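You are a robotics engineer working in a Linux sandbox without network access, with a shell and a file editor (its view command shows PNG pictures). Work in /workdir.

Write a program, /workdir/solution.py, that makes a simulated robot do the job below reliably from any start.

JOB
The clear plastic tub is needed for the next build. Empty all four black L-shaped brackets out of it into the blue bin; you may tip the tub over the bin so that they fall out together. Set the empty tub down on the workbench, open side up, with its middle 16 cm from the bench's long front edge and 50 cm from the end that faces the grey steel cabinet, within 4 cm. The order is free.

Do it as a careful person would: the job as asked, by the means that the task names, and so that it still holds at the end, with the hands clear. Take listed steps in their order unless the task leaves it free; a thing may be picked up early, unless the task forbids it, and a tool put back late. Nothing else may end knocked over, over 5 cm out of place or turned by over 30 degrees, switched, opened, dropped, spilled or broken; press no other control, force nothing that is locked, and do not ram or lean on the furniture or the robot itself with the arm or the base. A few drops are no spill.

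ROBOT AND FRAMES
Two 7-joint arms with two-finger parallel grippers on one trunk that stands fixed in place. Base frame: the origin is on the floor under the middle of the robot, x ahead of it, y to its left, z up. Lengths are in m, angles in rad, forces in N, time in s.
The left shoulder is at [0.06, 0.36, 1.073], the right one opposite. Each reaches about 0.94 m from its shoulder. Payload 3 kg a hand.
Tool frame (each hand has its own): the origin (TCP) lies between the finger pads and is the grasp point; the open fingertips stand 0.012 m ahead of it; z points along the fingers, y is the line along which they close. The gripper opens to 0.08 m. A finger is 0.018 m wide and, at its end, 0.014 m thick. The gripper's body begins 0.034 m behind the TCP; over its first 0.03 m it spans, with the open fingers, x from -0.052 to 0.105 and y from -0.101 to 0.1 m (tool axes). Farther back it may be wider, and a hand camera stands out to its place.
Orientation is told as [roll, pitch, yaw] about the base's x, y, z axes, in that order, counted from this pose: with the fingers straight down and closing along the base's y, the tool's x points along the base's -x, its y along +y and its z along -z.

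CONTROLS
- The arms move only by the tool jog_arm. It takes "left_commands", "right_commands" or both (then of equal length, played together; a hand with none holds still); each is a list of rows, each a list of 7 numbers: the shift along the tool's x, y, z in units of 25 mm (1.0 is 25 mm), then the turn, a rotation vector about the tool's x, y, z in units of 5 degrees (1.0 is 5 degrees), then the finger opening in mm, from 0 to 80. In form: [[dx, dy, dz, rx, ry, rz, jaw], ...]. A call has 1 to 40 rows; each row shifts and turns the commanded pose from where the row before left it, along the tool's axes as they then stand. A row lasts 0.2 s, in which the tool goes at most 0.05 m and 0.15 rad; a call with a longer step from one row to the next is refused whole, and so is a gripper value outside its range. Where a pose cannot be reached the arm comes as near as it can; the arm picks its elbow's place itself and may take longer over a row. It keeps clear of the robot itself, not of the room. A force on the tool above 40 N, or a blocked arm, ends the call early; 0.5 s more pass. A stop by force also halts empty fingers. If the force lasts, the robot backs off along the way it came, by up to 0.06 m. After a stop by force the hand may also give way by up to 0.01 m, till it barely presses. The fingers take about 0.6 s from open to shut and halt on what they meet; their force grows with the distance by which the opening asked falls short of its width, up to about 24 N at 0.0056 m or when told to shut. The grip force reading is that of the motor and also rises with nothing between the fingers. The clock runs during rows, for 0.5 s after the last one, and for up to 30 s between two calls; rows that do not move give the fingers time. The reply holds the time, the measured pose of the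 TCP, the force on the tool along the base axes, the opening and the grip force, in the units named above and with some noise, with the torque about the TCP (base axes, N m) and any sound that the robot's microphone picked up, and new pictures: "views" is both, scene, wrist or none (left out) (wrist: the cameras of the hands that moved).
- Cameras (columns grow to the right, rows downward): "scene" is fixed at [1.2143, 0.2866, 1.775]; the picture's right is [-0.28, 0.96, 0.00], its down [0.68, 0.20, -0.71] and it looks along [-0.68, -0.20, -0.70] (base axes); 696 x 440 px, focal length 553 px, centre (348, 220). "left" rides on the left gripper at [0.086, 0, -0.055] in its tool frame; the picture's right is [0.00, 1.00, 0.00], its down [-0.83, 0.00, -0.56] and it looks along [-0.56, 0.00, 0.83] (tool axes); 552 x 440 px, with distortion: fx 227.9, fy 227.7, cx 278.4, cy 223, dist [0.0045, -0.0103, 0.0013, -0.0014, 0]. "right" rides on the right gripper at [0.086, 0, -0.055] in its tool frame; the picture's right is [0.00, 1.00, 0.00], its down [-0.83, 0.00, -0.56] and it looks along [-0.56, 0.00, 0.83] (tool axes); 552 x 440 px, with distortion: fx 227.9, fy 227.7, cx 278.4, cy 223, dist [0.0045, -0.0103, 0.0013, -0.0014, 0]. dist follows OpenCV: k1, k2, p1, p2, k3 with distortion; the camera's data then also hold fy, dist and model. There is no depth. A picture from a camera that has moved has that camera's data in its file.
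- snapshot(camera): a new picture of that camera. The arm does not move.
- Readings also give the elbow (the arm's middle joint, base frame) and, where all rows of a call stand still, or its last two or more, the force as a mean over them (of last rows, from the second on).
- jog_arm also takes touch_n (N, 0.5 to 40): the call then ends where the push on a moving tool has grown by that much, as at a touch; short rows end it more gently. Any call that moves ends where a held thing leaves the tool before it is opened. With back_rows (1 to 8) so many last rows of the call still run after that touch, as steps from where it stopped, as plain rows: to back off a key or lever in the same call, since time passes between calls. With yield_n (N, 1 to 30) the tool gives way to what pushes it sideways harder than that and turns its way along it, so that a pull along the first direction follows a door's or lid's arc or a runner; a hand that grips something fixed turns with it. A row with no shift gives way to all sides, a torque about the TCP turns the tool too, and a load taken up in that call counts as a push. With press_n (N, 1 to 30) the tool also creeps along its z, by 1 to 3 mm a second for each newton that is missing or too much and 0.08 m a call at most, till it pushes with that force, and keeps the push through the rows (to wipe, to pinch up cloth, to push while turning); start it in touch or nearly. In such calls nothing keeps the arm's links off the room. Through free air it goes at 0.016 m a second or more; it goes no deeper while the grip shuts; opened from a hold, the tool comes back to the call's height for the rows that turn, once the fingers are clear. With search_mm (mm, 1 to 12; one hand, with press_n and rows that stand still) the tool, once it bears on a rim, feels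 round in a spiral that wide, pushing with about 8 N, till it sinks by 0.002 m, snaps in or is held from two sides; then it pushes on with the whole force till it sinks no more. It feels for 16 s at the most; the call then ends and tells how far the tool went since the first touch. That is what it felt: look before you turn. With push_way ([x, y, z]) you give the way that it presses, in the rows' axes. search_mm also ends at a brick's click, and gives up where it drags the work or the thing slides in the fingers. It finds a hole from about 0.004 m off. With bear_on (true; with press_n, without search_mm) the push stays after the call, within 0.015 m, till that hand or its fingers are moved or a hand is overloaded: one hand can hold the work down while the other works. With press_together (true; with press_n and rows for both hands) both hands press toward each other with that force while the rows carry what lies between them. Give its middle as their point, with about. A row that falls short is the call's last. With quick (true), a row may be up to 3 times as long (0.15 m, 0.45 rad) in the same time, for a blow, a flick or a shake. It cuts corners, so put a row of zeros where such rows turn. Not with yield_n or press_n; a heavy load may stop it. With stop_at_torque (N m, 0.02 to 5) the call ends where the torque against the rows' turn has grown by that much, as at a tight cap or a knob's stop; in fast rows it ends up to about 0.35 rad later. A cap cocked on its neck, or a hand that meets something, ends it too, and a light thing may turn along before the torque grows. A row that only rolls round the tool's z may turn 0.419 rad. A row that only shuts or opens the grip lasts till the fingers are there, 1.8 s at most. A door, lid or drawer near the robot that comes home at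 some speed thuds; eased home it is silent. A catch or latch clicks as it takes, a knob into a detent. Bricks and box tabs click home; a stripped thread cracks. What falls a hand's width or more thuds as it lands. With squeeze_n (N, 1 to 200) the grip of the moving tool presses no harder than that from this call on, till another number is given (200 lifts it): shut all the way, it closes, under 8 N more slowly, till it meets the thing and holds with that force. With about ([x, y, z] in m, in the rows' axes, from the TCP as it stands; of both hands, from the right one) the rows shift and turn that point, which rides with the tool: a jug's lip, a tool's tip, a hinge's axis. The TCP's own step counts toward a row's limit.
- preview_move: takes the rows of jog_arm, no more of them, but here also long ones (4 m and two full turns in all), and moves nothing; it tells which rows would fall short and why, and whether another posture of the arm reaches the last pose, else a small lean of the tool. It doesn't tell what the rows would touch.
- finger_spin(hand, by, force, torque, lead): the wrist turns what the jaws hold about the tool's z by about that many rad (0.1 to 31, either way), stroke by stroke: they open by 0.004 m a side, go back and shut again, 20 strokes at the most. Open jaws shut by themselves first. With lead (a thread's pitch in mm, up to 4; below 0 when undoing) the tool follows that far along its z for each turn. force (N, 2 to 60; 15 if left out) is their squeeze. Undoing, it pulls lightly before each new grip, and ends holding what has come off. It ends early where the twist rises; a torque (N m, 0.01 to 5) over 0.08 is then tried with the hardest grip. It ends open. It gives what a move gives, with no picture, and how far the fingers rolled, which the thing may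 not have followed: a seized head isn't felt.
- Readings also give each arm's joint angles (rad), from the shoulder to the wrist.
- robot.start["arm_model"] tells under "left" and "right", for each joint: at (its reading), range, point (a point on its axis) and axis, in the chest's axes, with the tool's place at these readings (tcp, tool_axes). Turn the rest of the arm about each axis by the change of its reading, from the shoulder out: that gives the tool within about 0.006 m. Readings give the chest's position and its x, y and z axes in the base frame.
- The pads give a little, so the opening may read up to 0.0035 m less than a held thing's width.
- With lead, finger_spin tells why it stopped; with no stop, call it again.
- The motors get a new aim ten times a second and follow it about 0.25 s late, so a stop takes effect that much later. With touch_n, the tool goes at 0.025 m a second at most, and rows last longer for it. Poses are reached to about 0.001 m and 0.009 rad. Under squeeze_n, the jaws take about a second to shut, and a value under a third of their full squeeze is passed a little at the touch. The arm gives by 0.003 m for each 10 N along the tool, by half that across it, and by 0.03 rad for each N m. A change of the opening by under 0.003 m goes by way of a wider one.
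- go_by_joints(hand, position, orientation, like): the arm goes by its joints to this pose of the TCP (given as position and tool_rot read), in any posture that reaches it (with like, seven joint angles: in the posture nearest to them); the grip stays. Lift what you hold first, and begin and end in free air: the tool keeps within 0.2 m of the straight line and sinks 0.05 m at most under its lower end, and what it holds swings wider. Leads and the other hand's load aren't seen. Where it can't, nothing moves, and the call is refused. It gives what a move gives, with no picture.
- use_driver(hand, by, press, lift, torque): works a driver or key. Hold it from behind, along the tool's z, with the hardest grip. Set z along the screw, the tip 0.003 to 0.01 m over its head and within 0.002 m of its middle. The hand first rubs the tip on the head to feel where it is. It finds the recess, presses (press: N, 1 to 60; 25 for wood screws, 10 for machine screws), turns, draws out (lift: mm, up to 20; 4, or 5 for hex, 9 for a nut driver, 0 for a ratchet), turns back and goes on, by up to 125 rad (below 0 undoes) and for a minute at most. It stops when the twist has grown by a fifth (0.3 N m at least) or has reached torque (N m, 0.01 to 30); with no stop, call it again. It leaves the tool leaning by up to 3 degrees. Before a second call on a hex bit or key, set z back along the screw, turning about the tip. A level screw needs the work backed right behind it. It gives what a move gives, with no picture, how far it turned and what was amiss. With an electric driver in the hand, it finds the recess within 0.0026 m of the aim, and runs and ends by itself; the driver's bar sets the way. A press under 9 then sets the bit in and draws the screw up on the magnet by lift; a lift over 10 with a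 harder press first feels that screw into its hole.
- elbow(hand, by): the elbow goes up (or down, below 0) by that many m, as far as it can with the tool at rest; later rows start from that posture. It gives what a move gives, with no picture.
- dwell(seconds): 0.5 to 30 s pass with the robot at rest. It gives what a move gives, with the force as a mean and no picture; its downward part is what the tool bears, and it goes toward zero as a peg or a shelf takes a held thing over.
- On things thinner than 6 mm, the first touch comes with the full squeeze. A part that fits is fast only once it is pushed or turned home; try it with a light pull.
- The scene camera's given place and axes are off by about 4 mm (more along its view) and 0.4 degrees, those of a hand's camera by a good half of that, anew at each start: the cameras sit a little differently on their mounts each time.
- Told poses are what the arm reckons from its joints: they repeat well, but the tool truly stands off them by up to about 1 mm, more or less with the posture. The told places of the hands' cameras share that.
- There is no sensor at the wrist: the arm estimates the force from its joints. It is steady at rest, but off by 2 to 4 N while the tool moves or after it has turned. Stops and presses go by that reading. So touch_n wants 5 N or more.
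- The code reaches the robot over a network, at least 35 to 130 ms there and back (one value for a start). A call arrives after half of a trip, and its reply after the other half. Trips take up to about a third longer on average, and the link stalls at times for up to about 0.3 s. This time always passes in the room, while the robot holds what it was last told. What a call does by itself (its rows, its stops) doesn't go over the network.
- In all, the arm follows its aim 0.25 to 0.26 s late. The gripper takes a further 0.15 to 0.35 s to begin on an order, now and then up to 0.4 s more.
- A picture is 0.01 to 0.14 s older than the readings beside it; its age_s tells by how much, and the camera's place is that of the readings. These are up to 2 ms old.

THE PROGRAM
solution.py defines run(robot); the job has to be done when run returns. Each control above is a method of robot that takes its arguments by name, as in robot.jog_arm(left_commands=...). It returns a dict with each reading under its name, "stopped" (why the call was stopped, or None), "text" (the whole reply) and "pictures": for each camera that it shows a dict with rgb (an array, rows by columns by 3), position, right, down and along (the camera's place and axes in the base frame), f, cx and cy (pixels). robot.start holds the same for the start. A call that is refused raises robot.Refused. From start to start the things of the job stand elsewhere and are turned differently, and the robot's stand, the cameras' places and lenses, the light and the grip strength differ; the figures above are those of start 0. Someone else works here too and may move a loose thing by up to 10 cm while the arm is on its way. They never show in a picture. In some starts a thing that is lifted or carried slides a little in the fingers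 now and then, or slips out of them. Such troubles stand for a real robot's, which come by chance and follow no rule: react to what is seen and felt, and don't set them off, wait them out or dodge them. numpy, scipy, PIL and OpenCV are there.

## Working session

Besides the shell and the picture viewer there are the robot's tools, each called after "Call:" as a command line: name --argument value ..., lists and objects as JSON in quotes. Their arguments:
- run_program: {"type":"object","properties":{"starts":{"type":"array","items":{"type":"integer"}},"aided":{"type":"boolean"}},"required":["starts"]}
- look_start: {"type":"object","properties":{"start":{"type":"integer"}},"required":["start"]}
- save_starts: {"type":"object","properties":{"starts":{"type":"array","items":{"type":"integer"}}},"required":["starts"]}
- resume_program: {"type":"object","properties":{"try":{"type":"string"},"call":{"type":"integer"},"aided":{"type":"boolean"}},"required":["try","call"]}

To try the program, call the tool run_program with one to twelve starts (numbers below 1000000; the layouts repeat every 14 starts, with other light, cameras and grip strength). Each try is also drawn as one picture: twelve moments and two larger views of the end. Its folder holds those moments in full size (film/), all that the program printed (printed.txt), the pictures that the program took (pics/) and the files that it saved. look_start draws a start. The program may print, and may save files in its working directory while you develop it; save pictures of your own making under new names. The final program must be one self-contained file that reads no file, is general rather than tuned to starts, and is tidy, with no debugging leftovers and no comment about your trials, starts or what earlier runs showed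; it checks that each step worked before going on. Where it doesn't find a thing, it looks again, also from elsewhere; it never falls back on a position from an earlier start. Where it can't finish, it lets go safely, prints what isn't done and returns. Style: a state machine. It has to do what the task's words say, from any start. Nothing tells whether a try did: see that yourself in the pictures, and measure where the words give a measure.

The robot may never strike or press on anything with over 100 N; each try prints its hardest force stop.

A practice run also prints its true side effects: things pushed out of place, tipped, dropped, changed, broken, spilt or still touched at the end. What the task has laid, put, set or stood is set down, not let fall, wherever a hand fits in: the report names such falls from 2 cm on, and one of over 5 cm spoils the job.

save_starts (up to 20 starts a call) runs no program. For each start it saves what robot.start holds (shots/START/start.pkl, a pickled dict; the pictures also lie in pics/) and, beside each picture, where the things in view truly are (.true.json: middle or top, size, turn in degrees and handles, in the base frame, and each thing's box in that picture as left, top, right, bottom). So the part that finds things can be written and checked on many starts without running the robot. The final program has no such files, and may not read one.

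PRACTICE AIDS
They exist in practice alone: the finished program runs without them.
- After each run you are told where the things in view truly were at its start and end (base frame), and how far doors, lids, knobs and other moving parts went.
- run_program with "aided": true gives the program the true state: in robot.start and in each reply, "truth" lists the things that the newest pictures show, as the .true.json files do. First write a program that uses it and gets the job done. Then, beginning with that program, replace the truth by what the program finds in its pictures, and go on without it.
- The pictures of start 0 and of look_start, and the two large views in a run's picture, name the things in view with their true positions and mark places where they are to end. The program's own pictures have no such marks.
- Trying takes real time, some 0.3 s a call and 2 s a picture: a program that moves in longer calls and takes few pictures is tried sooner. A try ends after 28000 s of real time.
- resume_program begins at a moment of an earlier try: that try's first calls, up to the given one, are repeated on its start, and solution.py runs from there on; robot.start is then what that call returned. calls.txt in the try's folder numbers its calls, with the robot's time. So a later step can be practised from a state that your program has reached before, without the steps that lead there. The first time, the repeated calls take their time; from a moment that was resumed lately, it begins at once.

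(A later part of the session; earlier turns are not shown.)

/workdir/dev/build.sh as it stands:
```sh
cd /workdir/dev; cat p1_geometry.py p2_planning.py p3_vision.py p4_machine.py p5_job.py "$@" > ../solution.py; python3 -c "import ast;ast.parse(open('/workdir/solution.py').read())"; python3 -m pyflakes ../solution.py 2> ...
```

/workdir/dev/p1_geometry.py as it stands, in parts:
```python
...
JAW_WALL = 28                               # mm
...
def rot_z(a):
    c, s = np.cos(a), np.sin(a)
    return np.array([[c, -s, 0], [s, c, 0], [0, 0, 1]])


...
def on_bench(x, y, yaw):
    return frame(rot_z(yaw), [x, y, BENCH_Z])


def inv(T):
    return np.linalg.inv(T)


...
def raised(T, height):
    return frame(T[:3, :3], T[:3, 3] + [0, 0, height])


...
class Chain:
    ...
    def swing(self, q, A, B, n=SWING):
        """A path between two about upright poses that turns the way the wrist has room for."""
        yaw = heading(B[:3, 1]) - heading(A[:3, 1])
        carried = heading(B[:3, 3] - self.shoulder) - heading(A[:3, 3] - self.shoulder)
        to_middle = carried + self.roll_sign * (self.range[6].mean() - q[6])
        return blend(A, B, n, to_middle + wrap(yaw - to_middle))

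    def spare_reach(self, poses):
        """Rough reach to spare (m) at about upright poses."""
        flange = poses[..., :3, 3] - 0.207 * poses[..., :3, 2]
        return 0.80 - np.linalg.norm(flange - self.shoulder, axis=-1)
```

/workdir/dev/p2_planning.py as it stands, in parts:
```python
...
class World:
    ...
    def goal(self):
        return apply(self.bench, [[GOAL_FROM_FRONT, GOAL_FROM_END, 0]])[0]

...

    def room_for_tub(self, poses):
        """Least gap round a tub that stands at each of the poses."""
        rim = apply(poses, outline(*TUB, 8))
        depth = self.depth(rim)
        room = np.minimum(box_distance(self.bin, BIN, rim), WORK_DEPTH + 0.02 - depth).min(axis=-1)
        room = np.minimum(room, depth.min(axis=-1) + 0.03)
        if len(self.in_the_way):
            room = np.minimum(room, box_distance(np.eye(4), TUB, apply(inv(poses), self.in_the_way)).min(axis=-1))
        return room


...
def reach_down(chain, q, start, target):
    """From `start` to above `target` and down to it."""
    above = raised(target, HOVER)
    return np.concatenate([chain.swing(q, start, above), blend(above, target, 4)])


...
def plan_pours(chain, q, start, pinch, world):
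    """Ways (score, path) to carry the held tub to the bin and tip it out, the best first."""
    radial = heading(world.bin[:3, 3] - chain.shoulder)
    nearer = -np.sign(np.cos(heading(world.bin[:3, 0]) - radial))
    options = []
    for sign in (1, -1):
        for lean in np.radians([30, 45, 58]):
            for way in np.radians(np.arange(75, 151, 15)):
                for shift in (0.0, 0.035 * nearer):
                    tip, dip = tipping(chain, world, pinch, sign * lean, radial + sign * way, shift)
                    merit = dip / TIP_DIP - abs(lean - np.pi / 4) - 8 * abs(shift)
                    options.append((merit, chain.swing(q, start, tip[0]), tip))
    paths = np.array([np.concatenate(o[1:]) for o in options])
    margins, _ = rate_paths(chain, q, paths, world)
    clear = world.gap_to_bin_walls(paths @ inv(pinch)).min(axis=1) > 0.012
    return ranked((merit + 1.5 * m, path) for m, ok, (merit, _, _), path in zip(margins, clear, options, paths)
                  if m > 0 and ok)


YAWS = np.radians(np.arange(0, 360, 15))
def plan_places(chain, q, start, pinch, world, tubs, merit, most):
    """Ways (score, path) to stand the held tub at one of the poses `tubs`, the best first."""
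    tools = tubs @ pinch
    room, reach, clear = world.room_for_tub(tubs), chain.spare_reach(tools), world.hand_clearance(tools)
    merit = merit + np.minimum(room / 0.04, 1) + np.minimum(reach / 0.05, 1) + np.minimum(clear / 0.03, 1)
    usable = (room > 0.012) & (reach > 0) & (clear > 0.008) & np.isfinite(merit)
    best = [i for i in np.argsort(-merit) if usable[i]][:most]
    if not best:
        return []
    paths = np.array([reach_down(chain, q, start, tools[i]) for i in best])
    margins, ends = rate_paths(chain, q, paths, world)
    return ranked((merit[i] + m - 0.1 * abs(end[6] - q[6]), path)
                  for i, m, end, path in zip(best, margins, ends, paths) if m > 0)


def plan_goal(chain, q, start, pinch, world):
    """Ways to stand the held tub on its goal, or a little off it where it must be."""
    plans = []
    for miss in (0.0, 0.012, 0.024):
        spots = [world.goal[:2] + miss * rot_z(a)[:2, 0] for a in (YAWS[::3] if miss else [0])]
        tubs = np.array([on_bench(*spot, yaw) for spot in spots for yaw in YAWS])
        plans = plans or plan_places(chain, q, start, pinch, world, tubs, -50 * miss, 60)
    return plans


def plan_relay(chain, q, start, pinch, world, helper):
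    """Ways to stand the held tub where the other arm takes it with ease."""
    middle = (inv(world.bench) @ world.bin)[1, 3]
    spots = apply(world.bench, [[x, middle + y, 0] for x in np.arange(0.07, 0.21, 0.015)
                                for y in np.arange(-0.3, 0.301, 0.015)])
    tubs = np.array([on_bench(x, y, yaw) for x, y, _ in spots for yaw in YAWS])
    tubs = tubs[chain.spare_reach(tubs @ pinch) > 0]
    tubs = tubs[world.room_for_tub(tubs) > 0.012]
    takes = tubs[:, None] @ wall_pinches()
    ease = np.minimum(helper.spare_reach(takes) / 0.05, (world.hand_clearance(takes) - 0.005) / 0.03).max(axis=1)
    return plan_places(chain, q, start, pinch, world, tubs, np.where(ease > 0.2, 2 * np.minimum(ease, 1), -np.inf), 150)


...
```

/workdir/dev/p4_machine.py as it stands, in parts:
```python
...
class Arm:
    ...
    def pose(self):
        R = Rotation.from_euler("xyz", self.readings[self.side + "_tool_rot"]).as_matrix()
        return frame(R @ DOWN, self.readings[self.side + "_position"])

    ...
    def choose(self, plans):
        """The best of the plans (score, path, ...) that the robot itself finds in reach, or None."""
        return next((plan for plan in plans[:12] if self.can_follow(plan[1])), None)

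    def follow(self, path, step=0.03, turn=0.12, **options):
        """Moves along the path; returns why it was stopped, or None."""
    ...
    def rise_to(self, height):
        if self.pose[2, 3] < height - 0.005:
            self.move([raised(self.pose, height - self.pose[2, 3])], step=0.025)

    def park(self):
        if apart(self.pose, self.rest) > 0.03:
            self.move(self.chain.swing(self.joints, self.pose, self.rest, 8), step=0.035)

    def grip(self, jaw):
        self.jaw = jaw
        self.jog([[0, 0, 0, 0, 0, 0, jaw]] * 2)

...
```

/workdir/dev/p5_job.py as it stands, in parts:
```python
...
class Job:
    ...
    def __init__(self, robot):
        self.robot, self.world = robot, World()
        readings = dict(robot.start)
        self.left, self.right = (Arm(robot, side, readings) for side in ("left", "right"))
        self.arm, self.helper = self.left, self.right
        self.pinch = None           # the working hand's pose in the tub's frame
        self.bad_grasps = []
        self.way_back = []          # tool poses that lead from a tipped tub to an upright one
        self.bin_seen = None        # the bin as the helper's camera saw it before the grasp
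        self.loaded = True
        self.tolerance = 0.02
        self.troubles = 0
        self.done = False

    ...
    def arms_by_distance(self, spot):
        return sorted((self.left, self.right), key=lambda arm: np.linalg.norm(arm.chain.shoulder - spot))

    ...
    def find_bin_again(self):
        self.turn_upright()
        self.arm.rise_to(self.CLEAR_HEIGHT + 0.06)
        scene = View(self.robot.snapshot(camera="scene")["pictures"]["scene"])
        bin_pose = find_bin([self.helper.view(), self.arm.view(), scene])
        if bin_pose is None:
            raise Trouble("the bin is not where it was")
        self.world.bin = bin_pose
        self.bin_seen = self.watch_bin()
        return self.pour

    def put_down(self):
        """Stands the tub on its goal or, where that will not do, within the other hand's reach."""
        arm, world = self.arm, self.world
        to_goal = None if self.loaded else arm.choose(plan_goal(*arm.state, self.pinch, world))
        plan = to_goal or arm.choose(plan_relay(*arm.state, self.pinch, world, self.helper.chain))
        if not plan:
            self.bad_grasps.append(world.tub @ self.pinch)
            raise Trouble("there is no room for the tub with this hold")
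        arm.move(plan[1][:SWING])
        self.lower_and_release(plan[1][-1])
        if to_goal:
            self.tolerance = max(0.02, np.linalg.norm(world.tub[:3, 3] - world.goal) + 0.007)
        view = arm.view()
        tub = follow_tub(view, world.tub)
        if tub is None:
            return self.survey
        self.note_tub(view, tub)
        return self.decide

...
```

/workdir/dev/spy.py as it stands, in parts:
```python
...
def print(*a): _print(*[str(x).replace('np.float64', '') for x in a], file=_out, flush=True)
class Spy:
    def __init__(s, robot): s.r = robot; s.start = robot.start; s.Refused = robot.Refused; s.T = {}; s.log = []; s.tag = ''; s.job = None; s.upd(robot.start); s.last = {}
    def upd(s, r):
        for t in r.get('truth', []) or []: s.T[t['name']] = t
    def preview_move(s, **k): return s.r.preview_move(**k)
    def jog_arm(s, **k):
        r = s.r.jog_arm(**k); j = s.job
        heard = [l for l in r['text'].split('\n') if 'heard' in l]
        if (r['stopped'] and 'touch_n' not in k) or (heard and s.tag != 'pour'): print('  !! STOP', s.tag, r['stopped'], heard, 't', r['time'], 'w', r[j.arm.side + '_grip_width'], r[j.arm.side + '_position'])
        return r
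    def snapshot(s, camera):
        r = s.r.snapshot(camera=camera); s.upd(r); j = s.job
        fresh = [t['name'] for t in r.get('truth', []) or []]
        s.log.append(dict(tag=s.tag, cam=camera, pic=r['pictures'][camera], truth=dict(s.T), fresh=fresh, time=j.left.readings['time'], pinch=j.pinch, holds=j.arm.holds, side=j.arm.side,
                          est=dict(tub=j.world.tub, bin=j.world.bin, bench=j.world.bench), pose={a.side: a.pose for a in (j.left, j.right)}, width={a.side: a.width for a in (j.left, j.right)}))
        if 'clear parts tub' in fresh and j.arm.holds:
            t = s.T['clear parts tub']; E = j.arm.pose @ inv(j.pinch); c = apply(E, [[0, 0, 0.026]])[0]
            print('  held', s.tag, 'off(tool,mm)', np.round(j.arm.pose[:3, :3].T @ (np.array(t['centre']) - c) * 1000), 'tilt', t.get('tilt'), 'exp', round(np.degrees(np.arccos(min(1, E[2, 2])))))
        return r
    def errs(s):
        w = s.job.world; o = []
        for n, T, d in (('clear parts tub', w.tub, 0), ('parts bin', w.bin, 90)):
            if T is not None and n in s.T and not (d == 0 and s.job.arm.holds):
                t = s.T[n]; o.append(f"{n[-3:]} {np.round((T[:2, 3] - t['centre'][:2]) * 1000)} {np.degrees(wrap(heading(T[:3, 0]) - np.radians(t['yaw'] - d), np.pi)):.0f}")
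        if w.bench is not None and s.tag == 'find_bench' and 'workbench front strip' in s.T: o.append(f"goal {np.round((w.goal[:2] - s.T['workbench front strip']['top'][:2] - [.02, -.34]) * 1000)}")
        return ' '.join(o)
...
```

```bash
cd /workdir/runs; for d in 009_start22 009_start23 009_start24; do echo "== $d"; cat $d/notes.txt; done
```

```text
== 009_start22
find_bench r t 9.4 cpu 0.2 loaded goal [3. 3.]
survey l t 22.2 cpu 0.8 loaded tub [ 2. -1.] -0 bin [ 2. -2.] 0
reach l t 27.7 cpu 0.7 loaded tub [ 3. -0.] -0 bin [ 2. -2.] 0
take l t 36.7 cpu 0.1 loaded bin [ 2. -2.] 0 [-0.096 -0.     0.028] 0.0027
  held pour off(tool,mm) [ 2. -1.  1.] tilt 63 exp 62
pour l t 56.1 cpu 0.2  bin [ 2. -2.] 0
put_down l t 68.1 cpu 0.3  tub [2. 0.] 0 bin [ 2. -2.] 0
reach r t 78.7 cpu 0.2  tub [-0.  1.] -0 bin [ 2. -2.] 0
take r t 87.8 cpu 0.1  bin [ 2. -2.] 0 [-0.096  0.     0.029] 0.0027
put_down r t 102.2 cpu 0.1  tub [ 0. -1.] -0 bin [ 2. -2.] 0
inspect r t 112.2 cpu 0.1  tub [ 3. -1.] -0 bin [ 2. -2.] 0
finish r t 116.1 cpu 0.0  tub [ 3. -1.] -0 bin [ 2. -2.] 0
Done: the brackets are in the bin and the empty tub stands at its place.
END True troubles 0 t 116.1
== 009_start23
find_bench r t 8.5 cpu 0.1 loaded goal [-0. -2.]
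survey l t 20.4 cpu 0.8 loaded tub [0. 4.] -0 bin [2. 2.] 1
reach l t 25.6 cpu 0.7 loaded tub [3. 4.] -0 bin [2. 2.] 1
take l t 34.1 cpu 0.1 loaded bin [2. 2.] 1 [ 0.096 -0.     0.028] 0.0027
  held pour off(tool,mm) [-3. -1.  2.] tilt 63 exp 62
pour l t 56.9 cpu 0.2  bin [2. 2.] 1
put_down l t 69.2 cpu 0.2  tub [-3. -2.] -0 bin [2. 2.] 0
reach r t 79.5 cpu 0.2  tub [ 3. -1.] -0 bin [2. 2.] 0
take r t 88.1 cpu 0.1  bin [2. 2.] 0 [0.096 0.    0.029] 0.0027
put_down r t 99.5 cpu 0.1  tub [ 1. -1.] -0 bin [2. 2.] 0
inspect r t 105.2 cpu 0.1  tub [ 2. -2.] -0 bin [2. 2.] 0
finish r t 111.0 cpu 0.0  tub [ 2. -2.] -0 bin [2. 2.] 0
Done: the brackets are in the bin and the empty tub stands at its place.
END True troubles 0 t 111.0
== 009_start24
find_bench r t 8.6 cpu 0.1 loaded goal [-4.  4.]
survey l t 20.5 cpu 0.8 loaded tub [ 2. -0.] -0 bin [ 0. -2.] -0
reach l t 26.2 cpu 1.2 loaded tub [4. 2.] -1 bin [ 0. -2.] -0
take l t 34.8 cpu 0.1 loaded bin [ 0. -2.] -0 [-0.096  0.     0.03 ] 0.0027
  held pour off(tool,mm) [ 1. -0.  2.] tilt 63 exp 62
pour l t 54.5 cpu 0.2  bin [ 0. -2.] -0
  !! STOP put_down stopped in row 14 (left hand): the held thing left the tool; the commanded pose is now the measured one [] t 58.2 w 0.0 [0.6068, -0.1953, 1.0893]
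put_down l t 58.2 cpu 0.1  tub [-14. 395.] -2 bin [ 0. -2.] -0
Trouble: the left hand lost its hold
recover l t 60.9 cpu 0.0  tub [-14. 395.] -2 bin [ 0. -2.] -0
Trouble: the left hand did not arrive: out of reach
recover l t 61.7 cpu 0.0  tub [-14. 395.] -2 bin [ 0. -2.] -0
Trouble: the left hand did not arrive: out of reach
recover l t 62.8 cpu 0.0  tub [-14. 395.] -2 bin [ 0. -2.] -0
survey l t 86.5 cpu 1.2  tub [-0. -7.] 0 bin [-5.  6.] -1
reach r t 94.3 cpu 0.2  tub [-1.  1.] -0 bin [-5.  6.] -1
take r t 103.0 cpu 0.1  bin [-5.  6.] -1 [-0.096  0.     0.028] 0.0027
  !! STOP put_down stopped in row 6 (right hand): the held thing left the tool; the commanded pose is now the measured one [] t 108.7 w 0.0 [0.6102, -0.2664, 0.9633]
put_down r t 108.7 cpu 0.1  tub [-1.  1.] -0 bin [-5.  6.] -1
Trouble: the right hand lost its hold
recover r t 112.5 cpu 0.0  tub [-1.  1.] -0 bin [-5.  6.] -1
survey r t 115.3 cpu 0.8  tub [1. 4.] 0 bin [1. 2.] -1
reach r t 120.1 cpu 0.3  tub [1. 2.] 0 bin [1. 2.] -1
take r t 128.8 cpu 0.1  bin [1. 2.] -1 [-0.096  0.     0.029] 0.0027
put_down r t 140.4 cpu 0.1  tub [1. 2.] 0 bin [1. 2.] -1
inspect r t 155.9 cpu 0.2  tub [2. 1.] 0 bin [1. 2.] -1
finish r t 159.9 cpu 0.0  tub [2. 1.] 0 bin [1. 2.] -1
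Done: the brackets are in the bin and the empty tub stands at its place.
END True troubles 4 t 159.9
```

View /workdir/runs/009_start24/film.png

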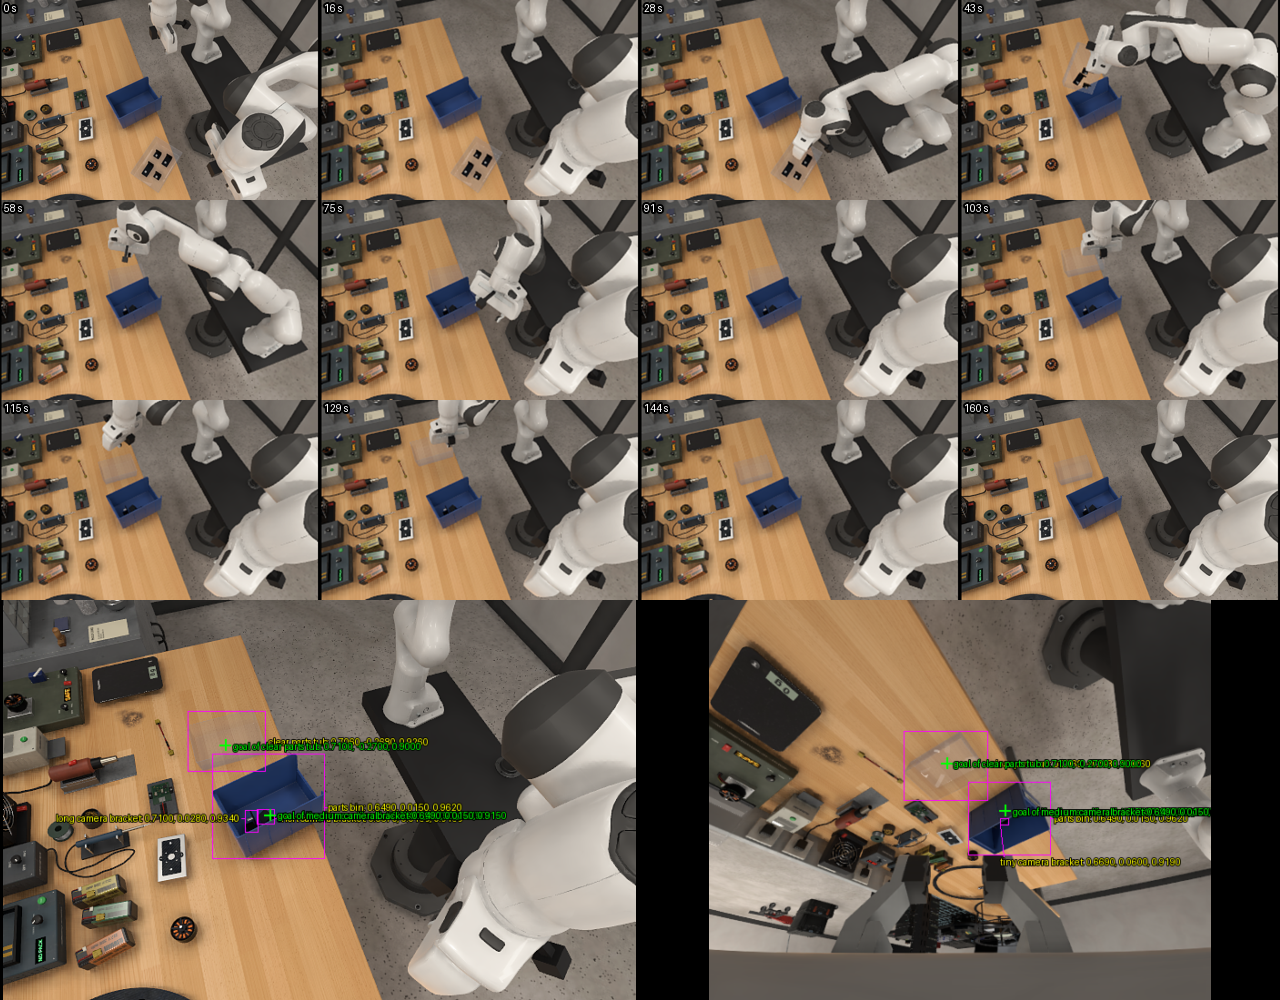

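```bash
cd /workdir/dev; cat > tr.py <<'E'
import pickle,sys,numpy as np
log=pickle.load(open('/workdir/runs/'+sys.argv[1]+'/log.pkl','rb')); last=None
for i,e in enumerate(log):
    t=e['truth'].get('clear parts tub',{}); cur=(t.get('centre'),t.get('yaw'),t.get('tilt'))
    if cur!=last: print(i,e['time'],e['tag'],e['cam'],cur)
    last=cur
E
python3 tr.py 009_start24; sed -n 25,62p /workdir/runs/009_start24/calls.txt | cut -c1-150
```

```text
0 8.6 find_bench right ([0.64, 0.336, 0.926], 38.0, 0)
7 42.8 pour right ([0.658, -0.057, 1.157], 39.0, 63)
8 75.3 survey right ([0.646, -0.175, 0.926], -4.0, 0)
14 115.3 survey right ([0.68, -0.267, 0.926], 1.0, 0)
19 140.4 put_down right ([0.706, -0.268, 0.926], 0.0, 0)
25 54.5 s jog_arm
26 54.7 s preview_move
27 58.2 s jog_arm
28 59.6 s jog_arm
29 60.9 s jog_arm
30 61.7 s jog_arm
31 62.8 s jog_arm
32 68.5 s jog_arm
33 68.6 s preview_move
34 75.3 s jog_arm
35 75.4 s snapshot
36 75.5 s snapshot
37 81.7 s jog_arm
38 81.9 s preview_move
39 86.5 s jog_arm
40 86.6 s snapshot
41 90.8 s jog_arm
42 90.9 s preview_move
43 94.3 s jog_arm
44 94.5 s snapshot
45 96.1 s jog_arm
46 96.2 s snapshot
47 99.5 s jog_arm
48 99.6 s snapshot
49 101.0 s jog_arm
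50 103.0 s jog_arm
51 103.2 s preview_move
52 106.6 s jog_arm
53 108.7 s jog_arm
54 110.3 s jog_arm
55 112.5 s jog_arm
56 112.7 s preview_move
57 115.3 s jog_arm
58 115.4 s snapshot
59 115.5 s snapshot
60 116.7 s preview_move
61 120.1 s jog_arm
62 120.2 s snapshot
```

```bash
cd /workdir/dev; python3 - <<'E'
s=open('spy.py').read()
s=s.replace('''        r = s.r.jog_arm(**k); j = s.job
''','''        j = s.job; key = j.arm.side + '_commands'
        if CHUNK and j.arm.holds and key in k and 'touch_n' not in k and len(k[key]) > CHUNK:
            for i in range(0, len(k[key]), CHUNK):
                r = s.jog_arm(**{**k, key: k[key][i:i + CHUNK]})
                if r['stopped']: break
            return r
        r = s.r.jog_arm(**k)
        if CHUNK and j.arm.jaw == 0:
            j.arm.readings.update(r); s.snapshot(j.arm.side); s.log.pop()
''')
s=s.replace("print('  held', s.tag, 'off","print('  held', s.tag, j.arm.readings['time'], j.arm.width, round(j.arm.pose[2, 3], 3), 'off")
s=s.replace("class Spy:","CHUNK = 0\nclass Spy:")
open('spy.py','w').write(s)
E
sed 's/^CHUNK = 0/CHUNK = 6/' spy.py > spy_c.py; sh build.sh spy_c.py
```

```text
1158 ../solution.py
```

Call:
run_program --starts '[24]' --aided true

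```text
start 24: the program ran to its end; ended at 95 s after 77 calls; force stops 0; side effects: none; picture: runs/010_start24/film.png
truly, at the start (base frame, m): short camera bracket middle [0.624, 0.292, 0.917], turned 38.0 degrees; parts bin middle [0.649, 0.014, 0.962], turned -78.0 degrees; long camera bracket middle [0.687, 0.341, 0.917], turned 38.0 degrees; tiny camera bracket middle [0.655, 0.382, 0.917], turned 38.0 degrees; medium camera bracket middle [0.592, 0.333, 0.917], turned 38.0 degrees; clear parts tub middle [0.64, 0.336, 0.926], turned 38.0 degrees; workbench front strip top [0.69, 0.07, 0.9], turned -90.0 degrees
truly, at the end (base frame, m): short camera bracket middle [0.606, -0.017, 0.917], turned 55.0 degrees; parts bin middle [0.649, 0.015, 0.962], turned -79.0 degrees; long camera bracket middle [0.733, 0.005, 0.912], turned 97.0 degrees; tiny camera bracket middle [0.669, 0.053, 0.916], turned 49.0 degrees; medium camera bracket middle [0.568, 0.007, 0.919], turned -88.0 degrees; clear parts tub middle [0.688, -0.248, 0.926], turned -30.0 degrees; workbench front strip top [0.69, 0.07, 0.9], turned -90.0 degrees
truly, parts that move: bench scale tare button slides from 0 (shut) to 2 (open) mm: -0 at the start, -0 to -0 on the way, -0 at the end; shrink sleeve slides from -12 (shut) to 76 (open) mm: -0 at the start, -0 to -0 on the way, -0 at the end
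```

```bash
cd /workdir/runs; cat 010_start24/notes.txt | cut -c1-150
```

```text
find_bench r t 9.3 cpu 0.2 loaded goal [-4.  5.]
survey l t 21.3 cpu 0.8 loaded tub [ 2. -1.] -0 bin [ 0. -3.] -0
reach l t 27.1 cpu 1.1 loaded tub [4. 2.] -0 bin [ 0. -3.] -0
  held take 33.7 0.0027 0.929 off(tool,mm) [ 0. -0.  1.] tilt 0 exp 0
  held take 35.7 0.0027 1.066 off(tool,mm) [ 0. -2.  2.] tilt 2 exp 0
  held take 36.6 0.0027 1.089 off(tool,mm) [ 0. -1.  2.] tilt 1 exp 0
take l t 36.6 cpu 0.1 loaded bin [ 0. -3.] -0 [-0.096  0.     0.029] 0.0027
  held pour 38.8 0.0027 1.089 off(tool,mm) [ 0. -1.  2.] tilt 1 exp 0
  held pour 40.8 0.0027 1.089 off(tool,mm) [ 1. -1.  2.] tilt 2 exp 0
  held pour 42.0 0.0027 1.089 off(tool,mm) [ 0. -1.  3.] tilt 2 exp 0
  held pour 43.9 0.0027 1.148 off(tool,mm) [ 1. -1.  2.] tilt 20 exp 20
  held pour 46.0 0.0027 1.198 off(tool,mm) [ 1. -1.  2.] tilt 44 exp 43
  held pour 47.8 0.0027 1.22 off(tool,mm) [ 1. -1.  1.] tilt 63 exp 63
  held pour 47.8 0.0027 1.22 off(tool,mm) [ 1. -1.  1.] tilt 63 exp 63
  held pour 49.9 0.0027 1.194 off(tool,mm) [ 1. -0.  1.] tilt 74 exp 74
  held pour 51.8 0.0027 1.18 off(tool,mm) [ 2. -0.  1.] tilt 86 exp 86
  held pour 53.7 0.0027 1.177 off(tool,mm) [ 1. -1.  1.] tilt 98 exp 97
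  held pour 55.6 0.0027 1.173 off(tool,mm) [ 1. -0.  1.] tilt 110 exp 109
  held pour 57.6 0.0027 1.162 off(tool,mm) [ 1. -0.  1.] tilt 121 exp 121
  held pour 58.7 0.0027 1.157 off(tool,mm) [1. 0. 1.] tilt 125 exp 125
  held pour 60.6 0.0027 1.18 off(tool,mm) [ 1. -1.  2.] tilt 86 exp 86
  held pour 62.6 0.0027 1.204 off(tool,mm) [ 1. -1.  3.] tilt 48 exp 47
  held pour 64.6 0.0027 1.09 off(tool,mm) [ 1. -1.  2.] tilt 2 exp 0
pour l t 64.6 cpu 0.4  bin [ 0. -4.] 1
  held put_down 66.9 0.0027 1.089 off(tool,mm) [-0. -1.  1.] tilt 1 exp 0
  held put_down 68.8 0.0027 1.088 off(tool,mm) [-0. -1.  2.] tilt 1 exp 0
  held put_down 70.0 0.0027 1.088 off(tool,mm) [ 1. -1.  2.] tilt 1 exp 0
  held put_down 71.7 0.0027 0.965 off(tool,mm) [ 0. -1.  3.] tilt 2 exp 0
  held put_down 74.6 0.0027 0.929 off(tool,mm) [ 1. -1.  1.] tilt 0 exp 1
put_down l t 78.3 cpu 0.2  tub [ 2. -3.] -0 bin [ 0. -4.] 1
inspect r t 90.7 cpu 0.2  tub [2. 1.] 0 bin [ 0. -4.] 1
finish r t 94.6 cpu 0.0  tub [2. 1.] 0 bin [ 0. -4.] 1
Done: the brackets are in the bin and the empty tub stands at its place.
END True troubles 0 t 94.6
```

```bash
cd /workdir/dev; python3 - <<'E'
s=open('p2_planning.py').read()
a=s.index('def plan_goal'); b=s.index('def plan_relay')
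s=s[:a]+'''def plan_goal(chain, q, start, pinch, world, misses=(0.0, 0.01)):
    """Ways to stand the held tub on its goal, or as little off it as it must be."""
    plans = []
    for miss in misses:
        spots = [world.goal[:2] + miss * rot_z(a)[:2, 0] for a in (YAWS[::3] if miss else [0])]
        tubs = np.array([on_bench(*spot, yaw) for spot in spots for yaw in YAWS])
        plans = plans or plan_places(chain, q, start, pinch, world, tubs, 0.0, 60)
    return plans


'''+s[b:]
s=s.replace('''    paths = np.array([reach_down(chain, q, start, tools[i]) for i in best])
    margins, ends''','''    paths = world.keep_over_bench(np.array([reach_down(chain, q, start, tools[i]) for i in best]), pinch)
    margins, ends''')
s=s.replace('''                    options.append((merit, chain.swing(q, start, tip[0]), tip))
''','''                    options.append((merit, world.keep_over_bench(chain.swing(q, start, tip[0]), pinch), tip))
''')
s=s.replace('''    def room_for_tub(''','''    def keep_over_bench(self, paths, pinch):
        """The paths, bent so that the held tub never hangs out over the bench's front edge."""
        depth = self.depth((paths @ inv(pinch))[..., :3, 3])
        least = np.minimum(0.06, np.minimum(depth[..., :1], depth[..., -1:]))
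        paths = paths.copy()
        paths[..., :3, 3] += np.maximum(least - depth, 0)[..., None] * self.bench[:3, 0]
        return paths

    def room_for_tub(''')
open('p2_planning.py','w').write(s)

s=open('p4_machine.py').read()
s=s.replace('''    def park(self):''','''    def back_off(self, height):
        """Rises as far as it can toward this height: straight up at first, then nearer to the shoulder."""
        pose = self.pose
        top = raised(pose, max(height - pose[2, 3], 0.05))
        inward = np.append(self.chain.shoulder[:2] - top[:2, 3], 0)
        top[:3, 3] += inward / np.linalg.norm(inward) * np.clip(0.03 - self.chain.spare_reach(top), 0, 0.06)
        self.follow([raised(pose, np.clip(height - pose[2, 3] - 0.08, 0.005, 0.1)), top], step=0.025)

    def park(self):''')
open('p4_machine.py','w').write(s)

s=open('p5_job.py').read()
s=s.replace('''            self.way_back = []
            if arm.jaw < JAW_WALL:
                arm.grip(JAW_WALL)
            arm.rise_to(self.CLEAR_HEIGHT + 0.06)
''','''            self.way_back = []
            if arm.jaw == 0:
                self.world.tub = arm.pose @ inv(self.pinch)
                arm.grip(JAW_WALL)
            arm.back_off(self.CLEAR_HEIGHT + 0.04)
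''')
s=s.replace("        self.arm.rise_to(self.CLEAR_HEIGHT + 0.06)\n        scene","        self.arm.back_off(self.CLEAR_HEIGHT)\n        scene")
s=s.replace('''        to_goal = None if self.loaded else arm.choose(plan_goal(*arm.state, self.pinch, world))
''','''        misses = (0.0, 0.01, 0.02, 0.028) if arm is self.arms_by_distance(world.goal)[0] else (0.0, 0.01)
        to_goal = None if self.loaded else arm.choose(plan_goal(*arm.state, self.pinch, world, misses))
''')
s=s.replace("world.goal) + 0.007)","world.goal) + 0.005)")
open('p5_job.py','w').write(s)
E
cat > summ.sh <<'E'
for d in "$@"; do d=/workdir/runs/${d#/workdir/runs/}; echo "== ${d##*/} $(grep END $d/notes.txt) $(grep -o 'goal.*' $d/notes.txt | head -1) $(grep -c '^take' $d/notes.txt) takes"; grep -E '!!|Trouble|Not done|find_bin_again' $d/notes.txt | sed 's/; the commanded pose is now the measured one//' | cut -c1-200; awk '/held/{s=$0; sub(/.*mm\) \[/,"",s); sub(/\].*/,"",s); n=split(s,a," "); m=0; for(i=1;i<=n;i++){v=a[i]+0; if(v<0)v=-v; if(v>m)m=v}; if(m>5)print}' $d/notes.txt; done
E
sh build.sh spy.py
```

```text
1176 ../solution.py
```

Call:
run_program --starts '[25,26,27,28,29,30,31,32,33,34,35,36]' --aided true

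```text
start 25: the program ran to its end; ended at 108 s after 56 calls; force stops 0; side effects: none; picture: runs/011_start25/film.png
truly, at the start (base frame, m): short camera bracket middle [0.619, 0.169, 0.917], turned 15.0 degrees; parts bin middle [0.658, -0.03, 0.962], turned 111.0 degrees; long camera bracket middle [0.696, 0.189, 0.917], turned 15.0 degrees; tiny camera bracket middle [0.683, 0.239, 0.917], turned 15.0 degrees; medium camera bracket middle [0.606, 0.219, 0.917], turned 15.0 degrees; clear parts tub middle [0.651, 0.203, 0.926], turned 15.0 degrees; workbench front strip top [0.64, 0.07, 0.9], turned -90.0 degrees
truly, at the end (base frame, m): short camera bracket middle [0.711, 0.047, 0.919], turned -44.0 degrees; parts bin middle [0.658, -0.03, 0.962], turned 111.0 degrees; long camera bracket middle [0.642, -0.006, 0.917], turned -31.0 degrees; tiny camera bracket middle [0.672, 0.014, 0.916], turned 39.0 degrees; medium camera bracket middle [0.719, -0.016, 0.913], turned -33.0 degrees; clear parts tub middle [0.66, -0.27, 0.926], turned 150.0 degrees; workbench front strip top [0.64, 0.07, 0.9], turned -90.0 degrees
truly, parts that move: bench scale tare button slides from 0 (shut) to 2 (open) mm: -0 at the start, -0 to -0 on the way, -0 at the end; near jig screw turns from 0 (shut) to 612 (open) degrees: 0 at the start, 0 to 0 on the way, 0 at the end; shrink sleeve slides from -12 (shut) to 76 (open) mm: -0 at the start, -0 to -0 on the way, -0 at the end

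start 26: the program ran to its end; ended at 113 s after 56 calls; force stops 0; side effects: none; picture: runs/011_start26/film.png
truly, at the start (base frame, m): short camera bracket middle [0.723, 0.231, 0.917], turned 36.0 degrees; parts bin middle [0.791, -0.03, 0.962], turned -93.0 degrees; long camera bracket middle [0.787, 0.278, 0.917], turned 36.0 degrees; tiny camera bracket middle [0.756, 0.32, 0.917], turned 36.0 degrees; medium camera bracket middle [0.692, 0.273, 0.917], turned 36.0 degrees; clear parts tub middle [0.74, 0.275, 0.926], turned 36.0 degrees; workbench front strip top [0.74, 0.07, 0.9], turned -90.0 degrees
truly, at the end (base frame, m): short camera bracket middle [0.765, 0.013, 0.917], turned 71.0 degrees; parts bin middle [0.791, -0.03, 0.962], turned -93.0 degrees; long camera bracket middle [0.886, -0.038, 0.934], turned 12.0 degrees; tiny camera bracket middle [0.817, -0.009, 0.919], turned 83.0 degrees; medium camera bracket middle [0.878, -0.085, 0.929], turned -88.0 degrees; clear parts tub middle [0.755, -0.271, 0.926], turned 0.0 degrees; workbench front strip top [0.74, 0.07, 0.9], turned -90.0 degrees
truly, parts that move: bench scale tare button slides from 0 (shut) to 2 (open) mm: -0 at the start, -0 to -0 on the way, -0 at the end; shrink sleeve slides from -12 (shut) to 76 (open) mm: -0 at the start, -0 to -0 on the way, -0 at the end

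start 27: the program ran to its end; ended at 119 s after 58 calls; force stops 0; side effects: none; picture: runs/011_start27/film.png
truly, at the start (base frame, m): short camera bracket middle [0.664, 0.327, 0.917], turned -163.0 degrees; parts bin middle [0.718, 0.005, 0.962], turned 167.0 degrees; long camera bracket middle [0.588, 0.304, 0.917], turned -163.0 degrees; tiny camera bracket middle [0.603, 0.254, 0.917], turned -163.0 degrees; medium camera bracket middle [0.679, 0.278, 0.917], turned -163.0 degrees; clear parts tub middle [0.633, 0.292, 0.926], turned -163.0 degrees; workbench front strip top [0.69, 0.07, 0.9], turned -90.0 degrees
truly, at the end (base frame, m): short camera bracket middle [0.759, 0.008, 0.919], turned 114.0 degrees; parts bin middle [0.718, 0.005, 0.962], turned 167.0 degrees; long camera bracket middle [0.767, 0.074, 0.912], turned -152.0 degrees; tiny camera bracket middle [0.676, 0.023, 0.915], turned -30.0 degrees; medium camera bracket middle [0.711, 0.079, 0.917], turned 62.0 degrees; clear parts tub middle [0.705, -0.268, 0.926], turned -180.0 degrees; workbench front strip top [0.69, 0.07, 0.9], turned -90.0 degrees
truly, parts that move: bench scale tare button slides from 0 (shut) to 2 (open) mm: -0 at the start, -0 to -0 on the way, -0 at the end; shrink sleeve slides from -12 (shut) to 76 (open) mm: -0 at the start, -0 to -0 on the way, -0 at the end

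start 28: the program ran to its end; ended at 114 s after 58 calls; force stops 0; side effects: none; picture: runs/011_start28/film.png
truly, at the start (base frame, m): short camera bracket middle [0.692, 0.337, 0.917], turned -140.0 degrees; parts bin middle [0.713, 0.057, 0.962], turned 78.0 degrees; long camera bracket middle [0.631, 0.285, 0.917], turned -140.0 degrees; tiny camera bracket middle [0.665, 0.245, 0.917], turned -140.0 degrees; medium camera bracket middle [0.726, 0.297, 0.917], turned -140.0 degrees; clear parts tub middle [0.678, 0.292, 0.926], turned -140.0 degrees; workbench front strip top [0.69, 0.07, 0.9], turned -90.0 degrees
truly, at the end (base frame, m): short camera bracket middle [0.696, 0.055, 0.915], turned 51.0 degrees; parts bin middle [0.713, 0.057, 0.962], turned 78.0 degrees; long camera bracket middle [0.661, 0.025, 0.917], turned -34.0 degrees; tiny camera bracket middle [0.724, 0.014, 0.915], turned 155.0 degrees; medium camera bracket middle [0.79, 0.053, 0.913], turned -60.0 degrees; clear parts tub middle [0.707, -0.271, 0.926], turned -105.0 degrees; workbench front strip top [0.69, 0.07, 0.9], turned -90.0 degrees
truly, parts that move: bench scale tare button slides from 0 (shut) to 2 (open) mm: -0 at the start, -0 to -0 on the way, -0 at the end; shrink sleeve slides from -12 (shut) to 76 (open) mm: -0 at the start, -0 to -0 on the way, -0 at the end

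start 29: the program ran to its end; ended at 131 s after 72 calls; force stops 0; side effects: none; picture: runs/011_start29/film.png
truly, at the start (base frame, m): short camera bracket middle [0.733, 0.275, 0.917], turned 19.0 degrees; parts bin middle [0.829, -0.018, 0.962], turned 2.0 degrees; long camera bracket middle [0.809, 0.301, 0.917], turned 19.0 degrees; tiny camera bracket middle [0.792, 0.35, 0.917], turned 19.0 degrees; medium camera bracket middle [0.717, 0.325, 0.917], turned 19.0 degrees; clear parts tub middle [0.763, 0.312, 0.926], turned 19.0 degrees; workbench front strip top [0.74, 0.07, 0.9], turned -90.0 degrees
truly, at the end (base frame, m): short camera bracket middle [0.824, -0.083, 0.915], turned 34.0 degrees; parts bin middle [0.829, -0.018, 0.962], turned 2.0 degrees; long camera bracket middle [0.817, -0.039, 0.917], turned -141.0 degrees; tiny camera bracket middle [0.793, 0.011, 0.916], turned -90.0 degrees; medium camera bracket middle [0.86, 0.003, 0.917], turned 31.0 degrees; clear parts tub middle [0.755, -0.269, 0.926], turned -90.0 degrees; workbench front strip top [0.74, 0.07, 0.9], turned -90.0 degrees
truly, parts that move: bench scale tare button slides from 0 (shut) to 2 (open) mm: -0 at the start, -0 to -0 on the way, -0 at the end; shrink sleeve slides from -12 (shut) to 76 (open) mm: -0 at the start, -0 to -0 on the way, -0 at the end

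start 30: the program ran to its end; ended at 110 s after 56 calls; force stops 0; side effects: none; picture: runs/011_start30/film.png
truly, at the start (base frame, m): short camera bracket middle [0.669, 0.294, 0.917], turned -82.0 degrees; parts bin middle [0.686, -0.05, 0.962], turned -96.0 degrees; long camera bracket middle [0.681, 0.215, 0.917], turned -81.0 degrees; tiny camera bracket middle [0.733, 0.222, 0.917], turned -82.0 degrees; medium camera bracket middle [0.721, 0.302, 0.917], turned -81.0 degrees; clear parts tub middle [0.7, 0.258, 0.926], turned -81.0 degrees; workbench front strip top [0.64, 0.07, 0.9], turned -90.0 degrees
truly, at the end (base frame, m): short camera bracket middle [0.587, -0.083, 0.919], turned -107.0 degrees; parts bin middle [0.686, -0.049, 0.962], turned -96.0 degrees; long camera bracket middle [0.599, -0.023, 0.919], turned 82.0 degrees; tiny camera bracket middle [0.725, -0.051, 0.916], turned -128.0 degrees; medium camera bracket middle [0.616, -0.088, 0.929], turned -158.0 degrees; clear parts tub middle [0.646, -0.27, 0.926], turned 165.0 degrees; workbench front strip top [0.64, 0.07, 0.9], turned -90.0 degrees
truly, parts that move: bench scale tare button slides from 0 (shut) to 2 (open) mm: -0 at the start, -0 to -0 on the way, -0 at the end; near jig screw turns from 0 (shut) to 612 (open) degrees: 0 at the start, 0 to 0 on the way, 0 at the end; shrink sleeve slides from -12 (shut) to 76 (open) mm: -0 at the start, -0 to -0 on the way, -0 at the end

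start 31: the program ran to its end; ended at 116 s after 56 calls; force stops 0; side effects: none; picture: runs/011_start31/film.png
truly, at the start (base frame, m): short camera bracket middle [0.608, 0.321, 0.917], turned -91.0 degrees; parts bin middle [0.634, -0.026, 0.962], turned 14.0 degrees; long camera bracket middle [0.608, 0.241, 0.917], turned -91.0 degrees; tiny camera bracket middle [0.66, 0.241, 0.917], turned -91.0 degrees; medium camera bracket middle [0.66, 0.321, 0.917], turned -91.0 degrees; clear parts tub middle [0.633, 0.281, 0.926], turned -91.0 degrees; workbench front strip top [0.64, 0.02, 0.9], turned -90.0 degrees
truly, at the end (base frame, m): short camera bracket middle [0.663, -0.018, 0.917], turned 156.0 degrees; parts bin middle [0.634, -0.026, 0.962], turned 14.0 degrees; long camera bracket middle [0.637, 0.02, 0.921], turned -48.0 degrees; medium camera bracket middle [0.638, 0.026, 0.917], turned -115.0 degrees; clear parts tub middle [0.656, -0.322, 0.926], turned 180.0 degrees; workbench front strip top [0.64, 0.02, 0.9], turned -90.0 degrees
truly, parts that move: bench scale tare button slides from 0 (shut) to 2 (open) mm: -0 at the start, -0 to -0 on the way, -0 at the end; shrink sleeve slides from -12 (shut) to 76 (open) mm: -0 at the start, -0 to -0 on the way, -0 at the end

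start 32: the program ran to its end; ended at 133 s after 74 calls; force stops 0; side effects: parts bin was pushed out of place; picture: runs/011_start32/film.png
truly, at the start (base frame, m): short camera bracket middle [0.681, 0.244, 0.917], turned 99.0 degrees; parts bin middle [0.728, 0.074, 0.962], turned 90.0 degrees; long camera bracket middle [0.669, 0.323, 0.917], turned 99.0 degrees; tiny camera bracket middle [0.617, 0.315, 0.917], turned 99.0 degrees; medium camera bracket middle [0.629, 0.236, 0.917], turned 99.0 degrees; clear parts tub middle [0.65, 0.28, 0.926], turned 99.0 degrees; workbench front strip top [0.69, 0.07, 0.9], turned -90.0 degrees
truly, at the end (base frame, m): short camera bracket middle [0.665, 0.082, 0.917], turned -156.0 degrees; parts bin middle [0.72, 0.133, 0.962], turned 116.0 degrees; long camera bracket middle [0.642, 0.115, 0.919], turned -137.0 degrees; tiny camera bracket middle [0.791, 0.114, 0.916], turned -119.0 degrees; medium camera bracket middle [0.745, 0.121, 0.919], turned -108.0 degrees; clear parts tub middle [0.714, -0.272, 0.926], turned 180.0 degrees; workbench front strip top [0.69, 0.07, 0.9], turned -90.0 degrees
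truly, parts that move: bench scale tare button slides from 0 (shut) to 2 (open) mm: -0 at the start, -0 to -0 on the way, -0 at the end; shrink sleeve slides from -12 (shut) to 76 (open) mm: -0 at the start, -0 to -0 on the way, -0 at the end; near jig screw turns from 0 (shut) to 612 (open) degrees: 0 at the start, 0 to 0 on the way, 0 at the end

start 33: the program ran to its end; ended at 117 s after 58 calls; force stops 0; side effects: none; picture: runs/011_start33/film.png
truly, at the start (base frame, m): short camera bracket middle [0.609, 0.196, 0.917], turned 0.0 degrees; parts bin middle [0.708, 0.013, 0.962], turned -104.0 degrees; long camera bracket middle [0.689, 0.196, 0.917], turned 0.0 degrees; tiny camera bracket middle [0.689, 0.248, 0.917], turned 0.0 degrees; medium camera bracket middle [0.609, 0.248, 0.917], turned 0.0 degrees; clear parts tub middle [0.649, 0.221, 0.926], turned 0.0 degrees; workbench front strip top [0.69, 0.07, 0.9], turned -90.0 degrees
truly, at the end (base frame, m): short camera bracket middle [0.643, 0.053, 0.919], turned -44.0 degrees; parts bin middle [0.708, 0.014, 0.962], turned -104.0 degrees; long camera bracket middle [0.787, 0.014, 0.917], turned -16.0 degrees; tiny camera bracket middle [0.747, 0.052, 0.916], turned 10.0 degrees; medium camera bracket middle [0.703, 0.027, 0.919], turned -26.0 degrees; clear parts tub middle [0.709, -0.271, 0.926], turned 0.0 degrees; workbench front strip top [0.69, 0.07, 0.9], turned -90.0 degrees
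truly, parts that move: bench scale tare button slides from 0 (shut) to 2 (open) mm: -0 at the start, -0 to -0 on the way, -0 at the end; outer jig screw turns from 0 (shut) to 612 (open) degrees: 0 at the start, 0 to 0 on the way, 0 at the end; shrink sleeve slides from -12 (shut) to 76 (open) mm: -0 at the start, -0 to -0 on the way, -0 at the end

start 34: the program ran to its end; ended at 83 s after 40 calls; force stops 0; side effects: none; picture: runs/011_start34/film.png
truly, at the start (base frame, m): short camera bracket middle [0.696, 0.298, 0.917], turned 2.0 degrees; parts bin middle [0.684, 0.015, 0.962], turned 63.0 degrees; long camera bracket middle [0.776, 0.3, 0.917], turned 2.0 degrees; tiny camera bracket middle [0.774, 0.352, 0.917], turned 2.0 degrees; medium camera bracket middle [0.694, 0.35, 0.917], turned 2.0 degrees; clear parts tub middle [0.735, 0.324, 0.926], turned 2.0 degrees; workbench front strip top [0.69, 0.12, 0.9], turned -90.0 degrees
truly, at the end (base frame, m): short camera bracket middle [0.697, -0.044, 0.917], turned 153.0 degrees; parts bin middle [0.684, 0.015, 0.962], turned 63.0 degrees; long camera bracket middle [0.738, -0.019, 0.917], turned -4.0 degrees; tiny camera bracket middle [0.66, -0.015, 0.917], turned 6.0 degrees; medium camera bracket middle [0.63, 0.079, 0.917], turned -175.0 degrees; clear parts tub middle [0.705, -0.219, 0.926], turned -15.0 degrees; workbench front strip top [0.69, 0.12, 0.9], turned -90.0 degrees
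truly, parts that move: bench scale tare button slides from 0 (shut) to 2 (open) mm: -0 at the start, -0 to -0 on the way, -0 at the end; near jig screw turns from 0 (shut) to 612 (open) degrees: 0 at the start, 0 to 0 on the way, 0 at the end; shrink sleeve slides from -12 (shut) to 76 (open) mm: -0 at the start, -0 to -0 on the way, -0 at the end

start 35: the program ran to its end; ended at 199 s after 103 calls; force stops 0; side effects: none; picture: runs/011_start35/film.png
truly, at the start (base frame, m): short camera bracket middle [0.666, 0.307, 0.917], turned -54.0 degrees; parts bin middle [0.75, 0.01, 0.962], turned -100.0 degrees; long camera bracket middle [0.714, 0.243, 0.917], turned -54.0 degrees; tiny camera bracket middle [0.755, 0.274, 0.917], turned -54.0 degrees; medium camera bracket middle [0.708, 0.338, 0.917], turned -54.0 degrees; clear parts tub middle [0.71, 0.29, 0.926], turned -54.0 degrees; workbench front strip top [0.74, 0.12, 0.9], turned -90.0 degrees
truly, at the end (base frame, m): short camera bracket middle [0.775, 0.033, 0.917], turned 54.0 degrees; parts bin middle [0.75, 0.01, 0.962], turned -100.0 degrees; long camera bracket middle [0.804, 0.004, 0.917], turned 50.0 degrees; tiny camera bracket middle [0.837, 0.046, 0.917], turned 155.0 degrees; medium camera bracket middle [0.703, 0.057, 0.913], turned -90.0 degrees; clear parts tub middle [0.758, -0.217, 0.926], turned 0.0 degrees; workbench front strip top [0.74, 0.12, 0.9], turned -90.0 degrees
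truly, parts that move: bench scale tare button slides from 0 (shut) to 2 (open) mm: -0 at the start, -0 to -0 on the way, -0 at the end; near jig screw turns from 0 (shut) to 612 (open) degrees: 0 at the start, 0 to 0 on the way, 0 at the end; outer jig screw turns from 0 (shut) to 612 (open) degrees: 0 at the start, 0 to 0 on the way, 0 at the end; shrink sleeve slides from -12 (shut) to 76 (open) mm: -0 at the start, -0 to -0 on the way, -0 at the end

start 36: the program ran to its end; ended at 177 s after 90 calls; force stops 0; side effects: none; picture: runs/011_start36/film.png
truly, at the start (base frame, m): short camera bracket middle [0.719, 0.304, 0.917], turned -148.0 degrees; parts bin middle [0.696, -0.007, 0.962], turned 119.0 degrees; long camera bracket middle [0.651, 0.262, 0.917], turned -148.0 degrees; tiny camera bracket middle [0.678, 0.218, 0.917], turned -148.0 degrees; medium camera bracket middle [0.746, 0.26, 0.917], turned -148.0 degrees; clear parts tub middle [0.698, 0.262, 0.926], turned -148.0 degrees; workbench front strip top [0.69, 0.07, 0.9], turned -90.0 degrees
truly, at the end (base frame, m): short camera bracket middle [0.672, -0.018, 0.913], turned 89.0 degrees; parts bin middle [0.696, -0.006, 0.962], turned 119.0 degrees; long camera bracket middle [0.638, -0.029, 0.919], turned 135.0 degrees; tiny camera bracket middle [0.715, -0.005, 0.916], turned -121.0 degrees; medium camera bracket middle [0.751, 0.058, 0.917], turned 27.0 degrees; clear parts tub middle [0.711, -0.272, 0.926], turned -75.0 degrees; workbench front strip top [0.69, 0.07, 0.9], turned -90.0 degrees
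truly, parts that move: bench scale tare button slides from 0 (shut) to 2 (open) mm: -0 at the start, -0 to -0 on the way, -0 at the end; shrink sleeve slides from -12 (shut) to 76 (open) mm: -0 at the start, -0 to -0 on the way, -0 at the end; hot air switch turns from 0 (shut) to 24 (open) degrees: -0 at the start, -0 to -0 on the way, -0 at the end; near jig screw turns from 0 (shut) to 612 (open) degrees: 0 at the start, 0 to 0 on the way, 0 at the end
```

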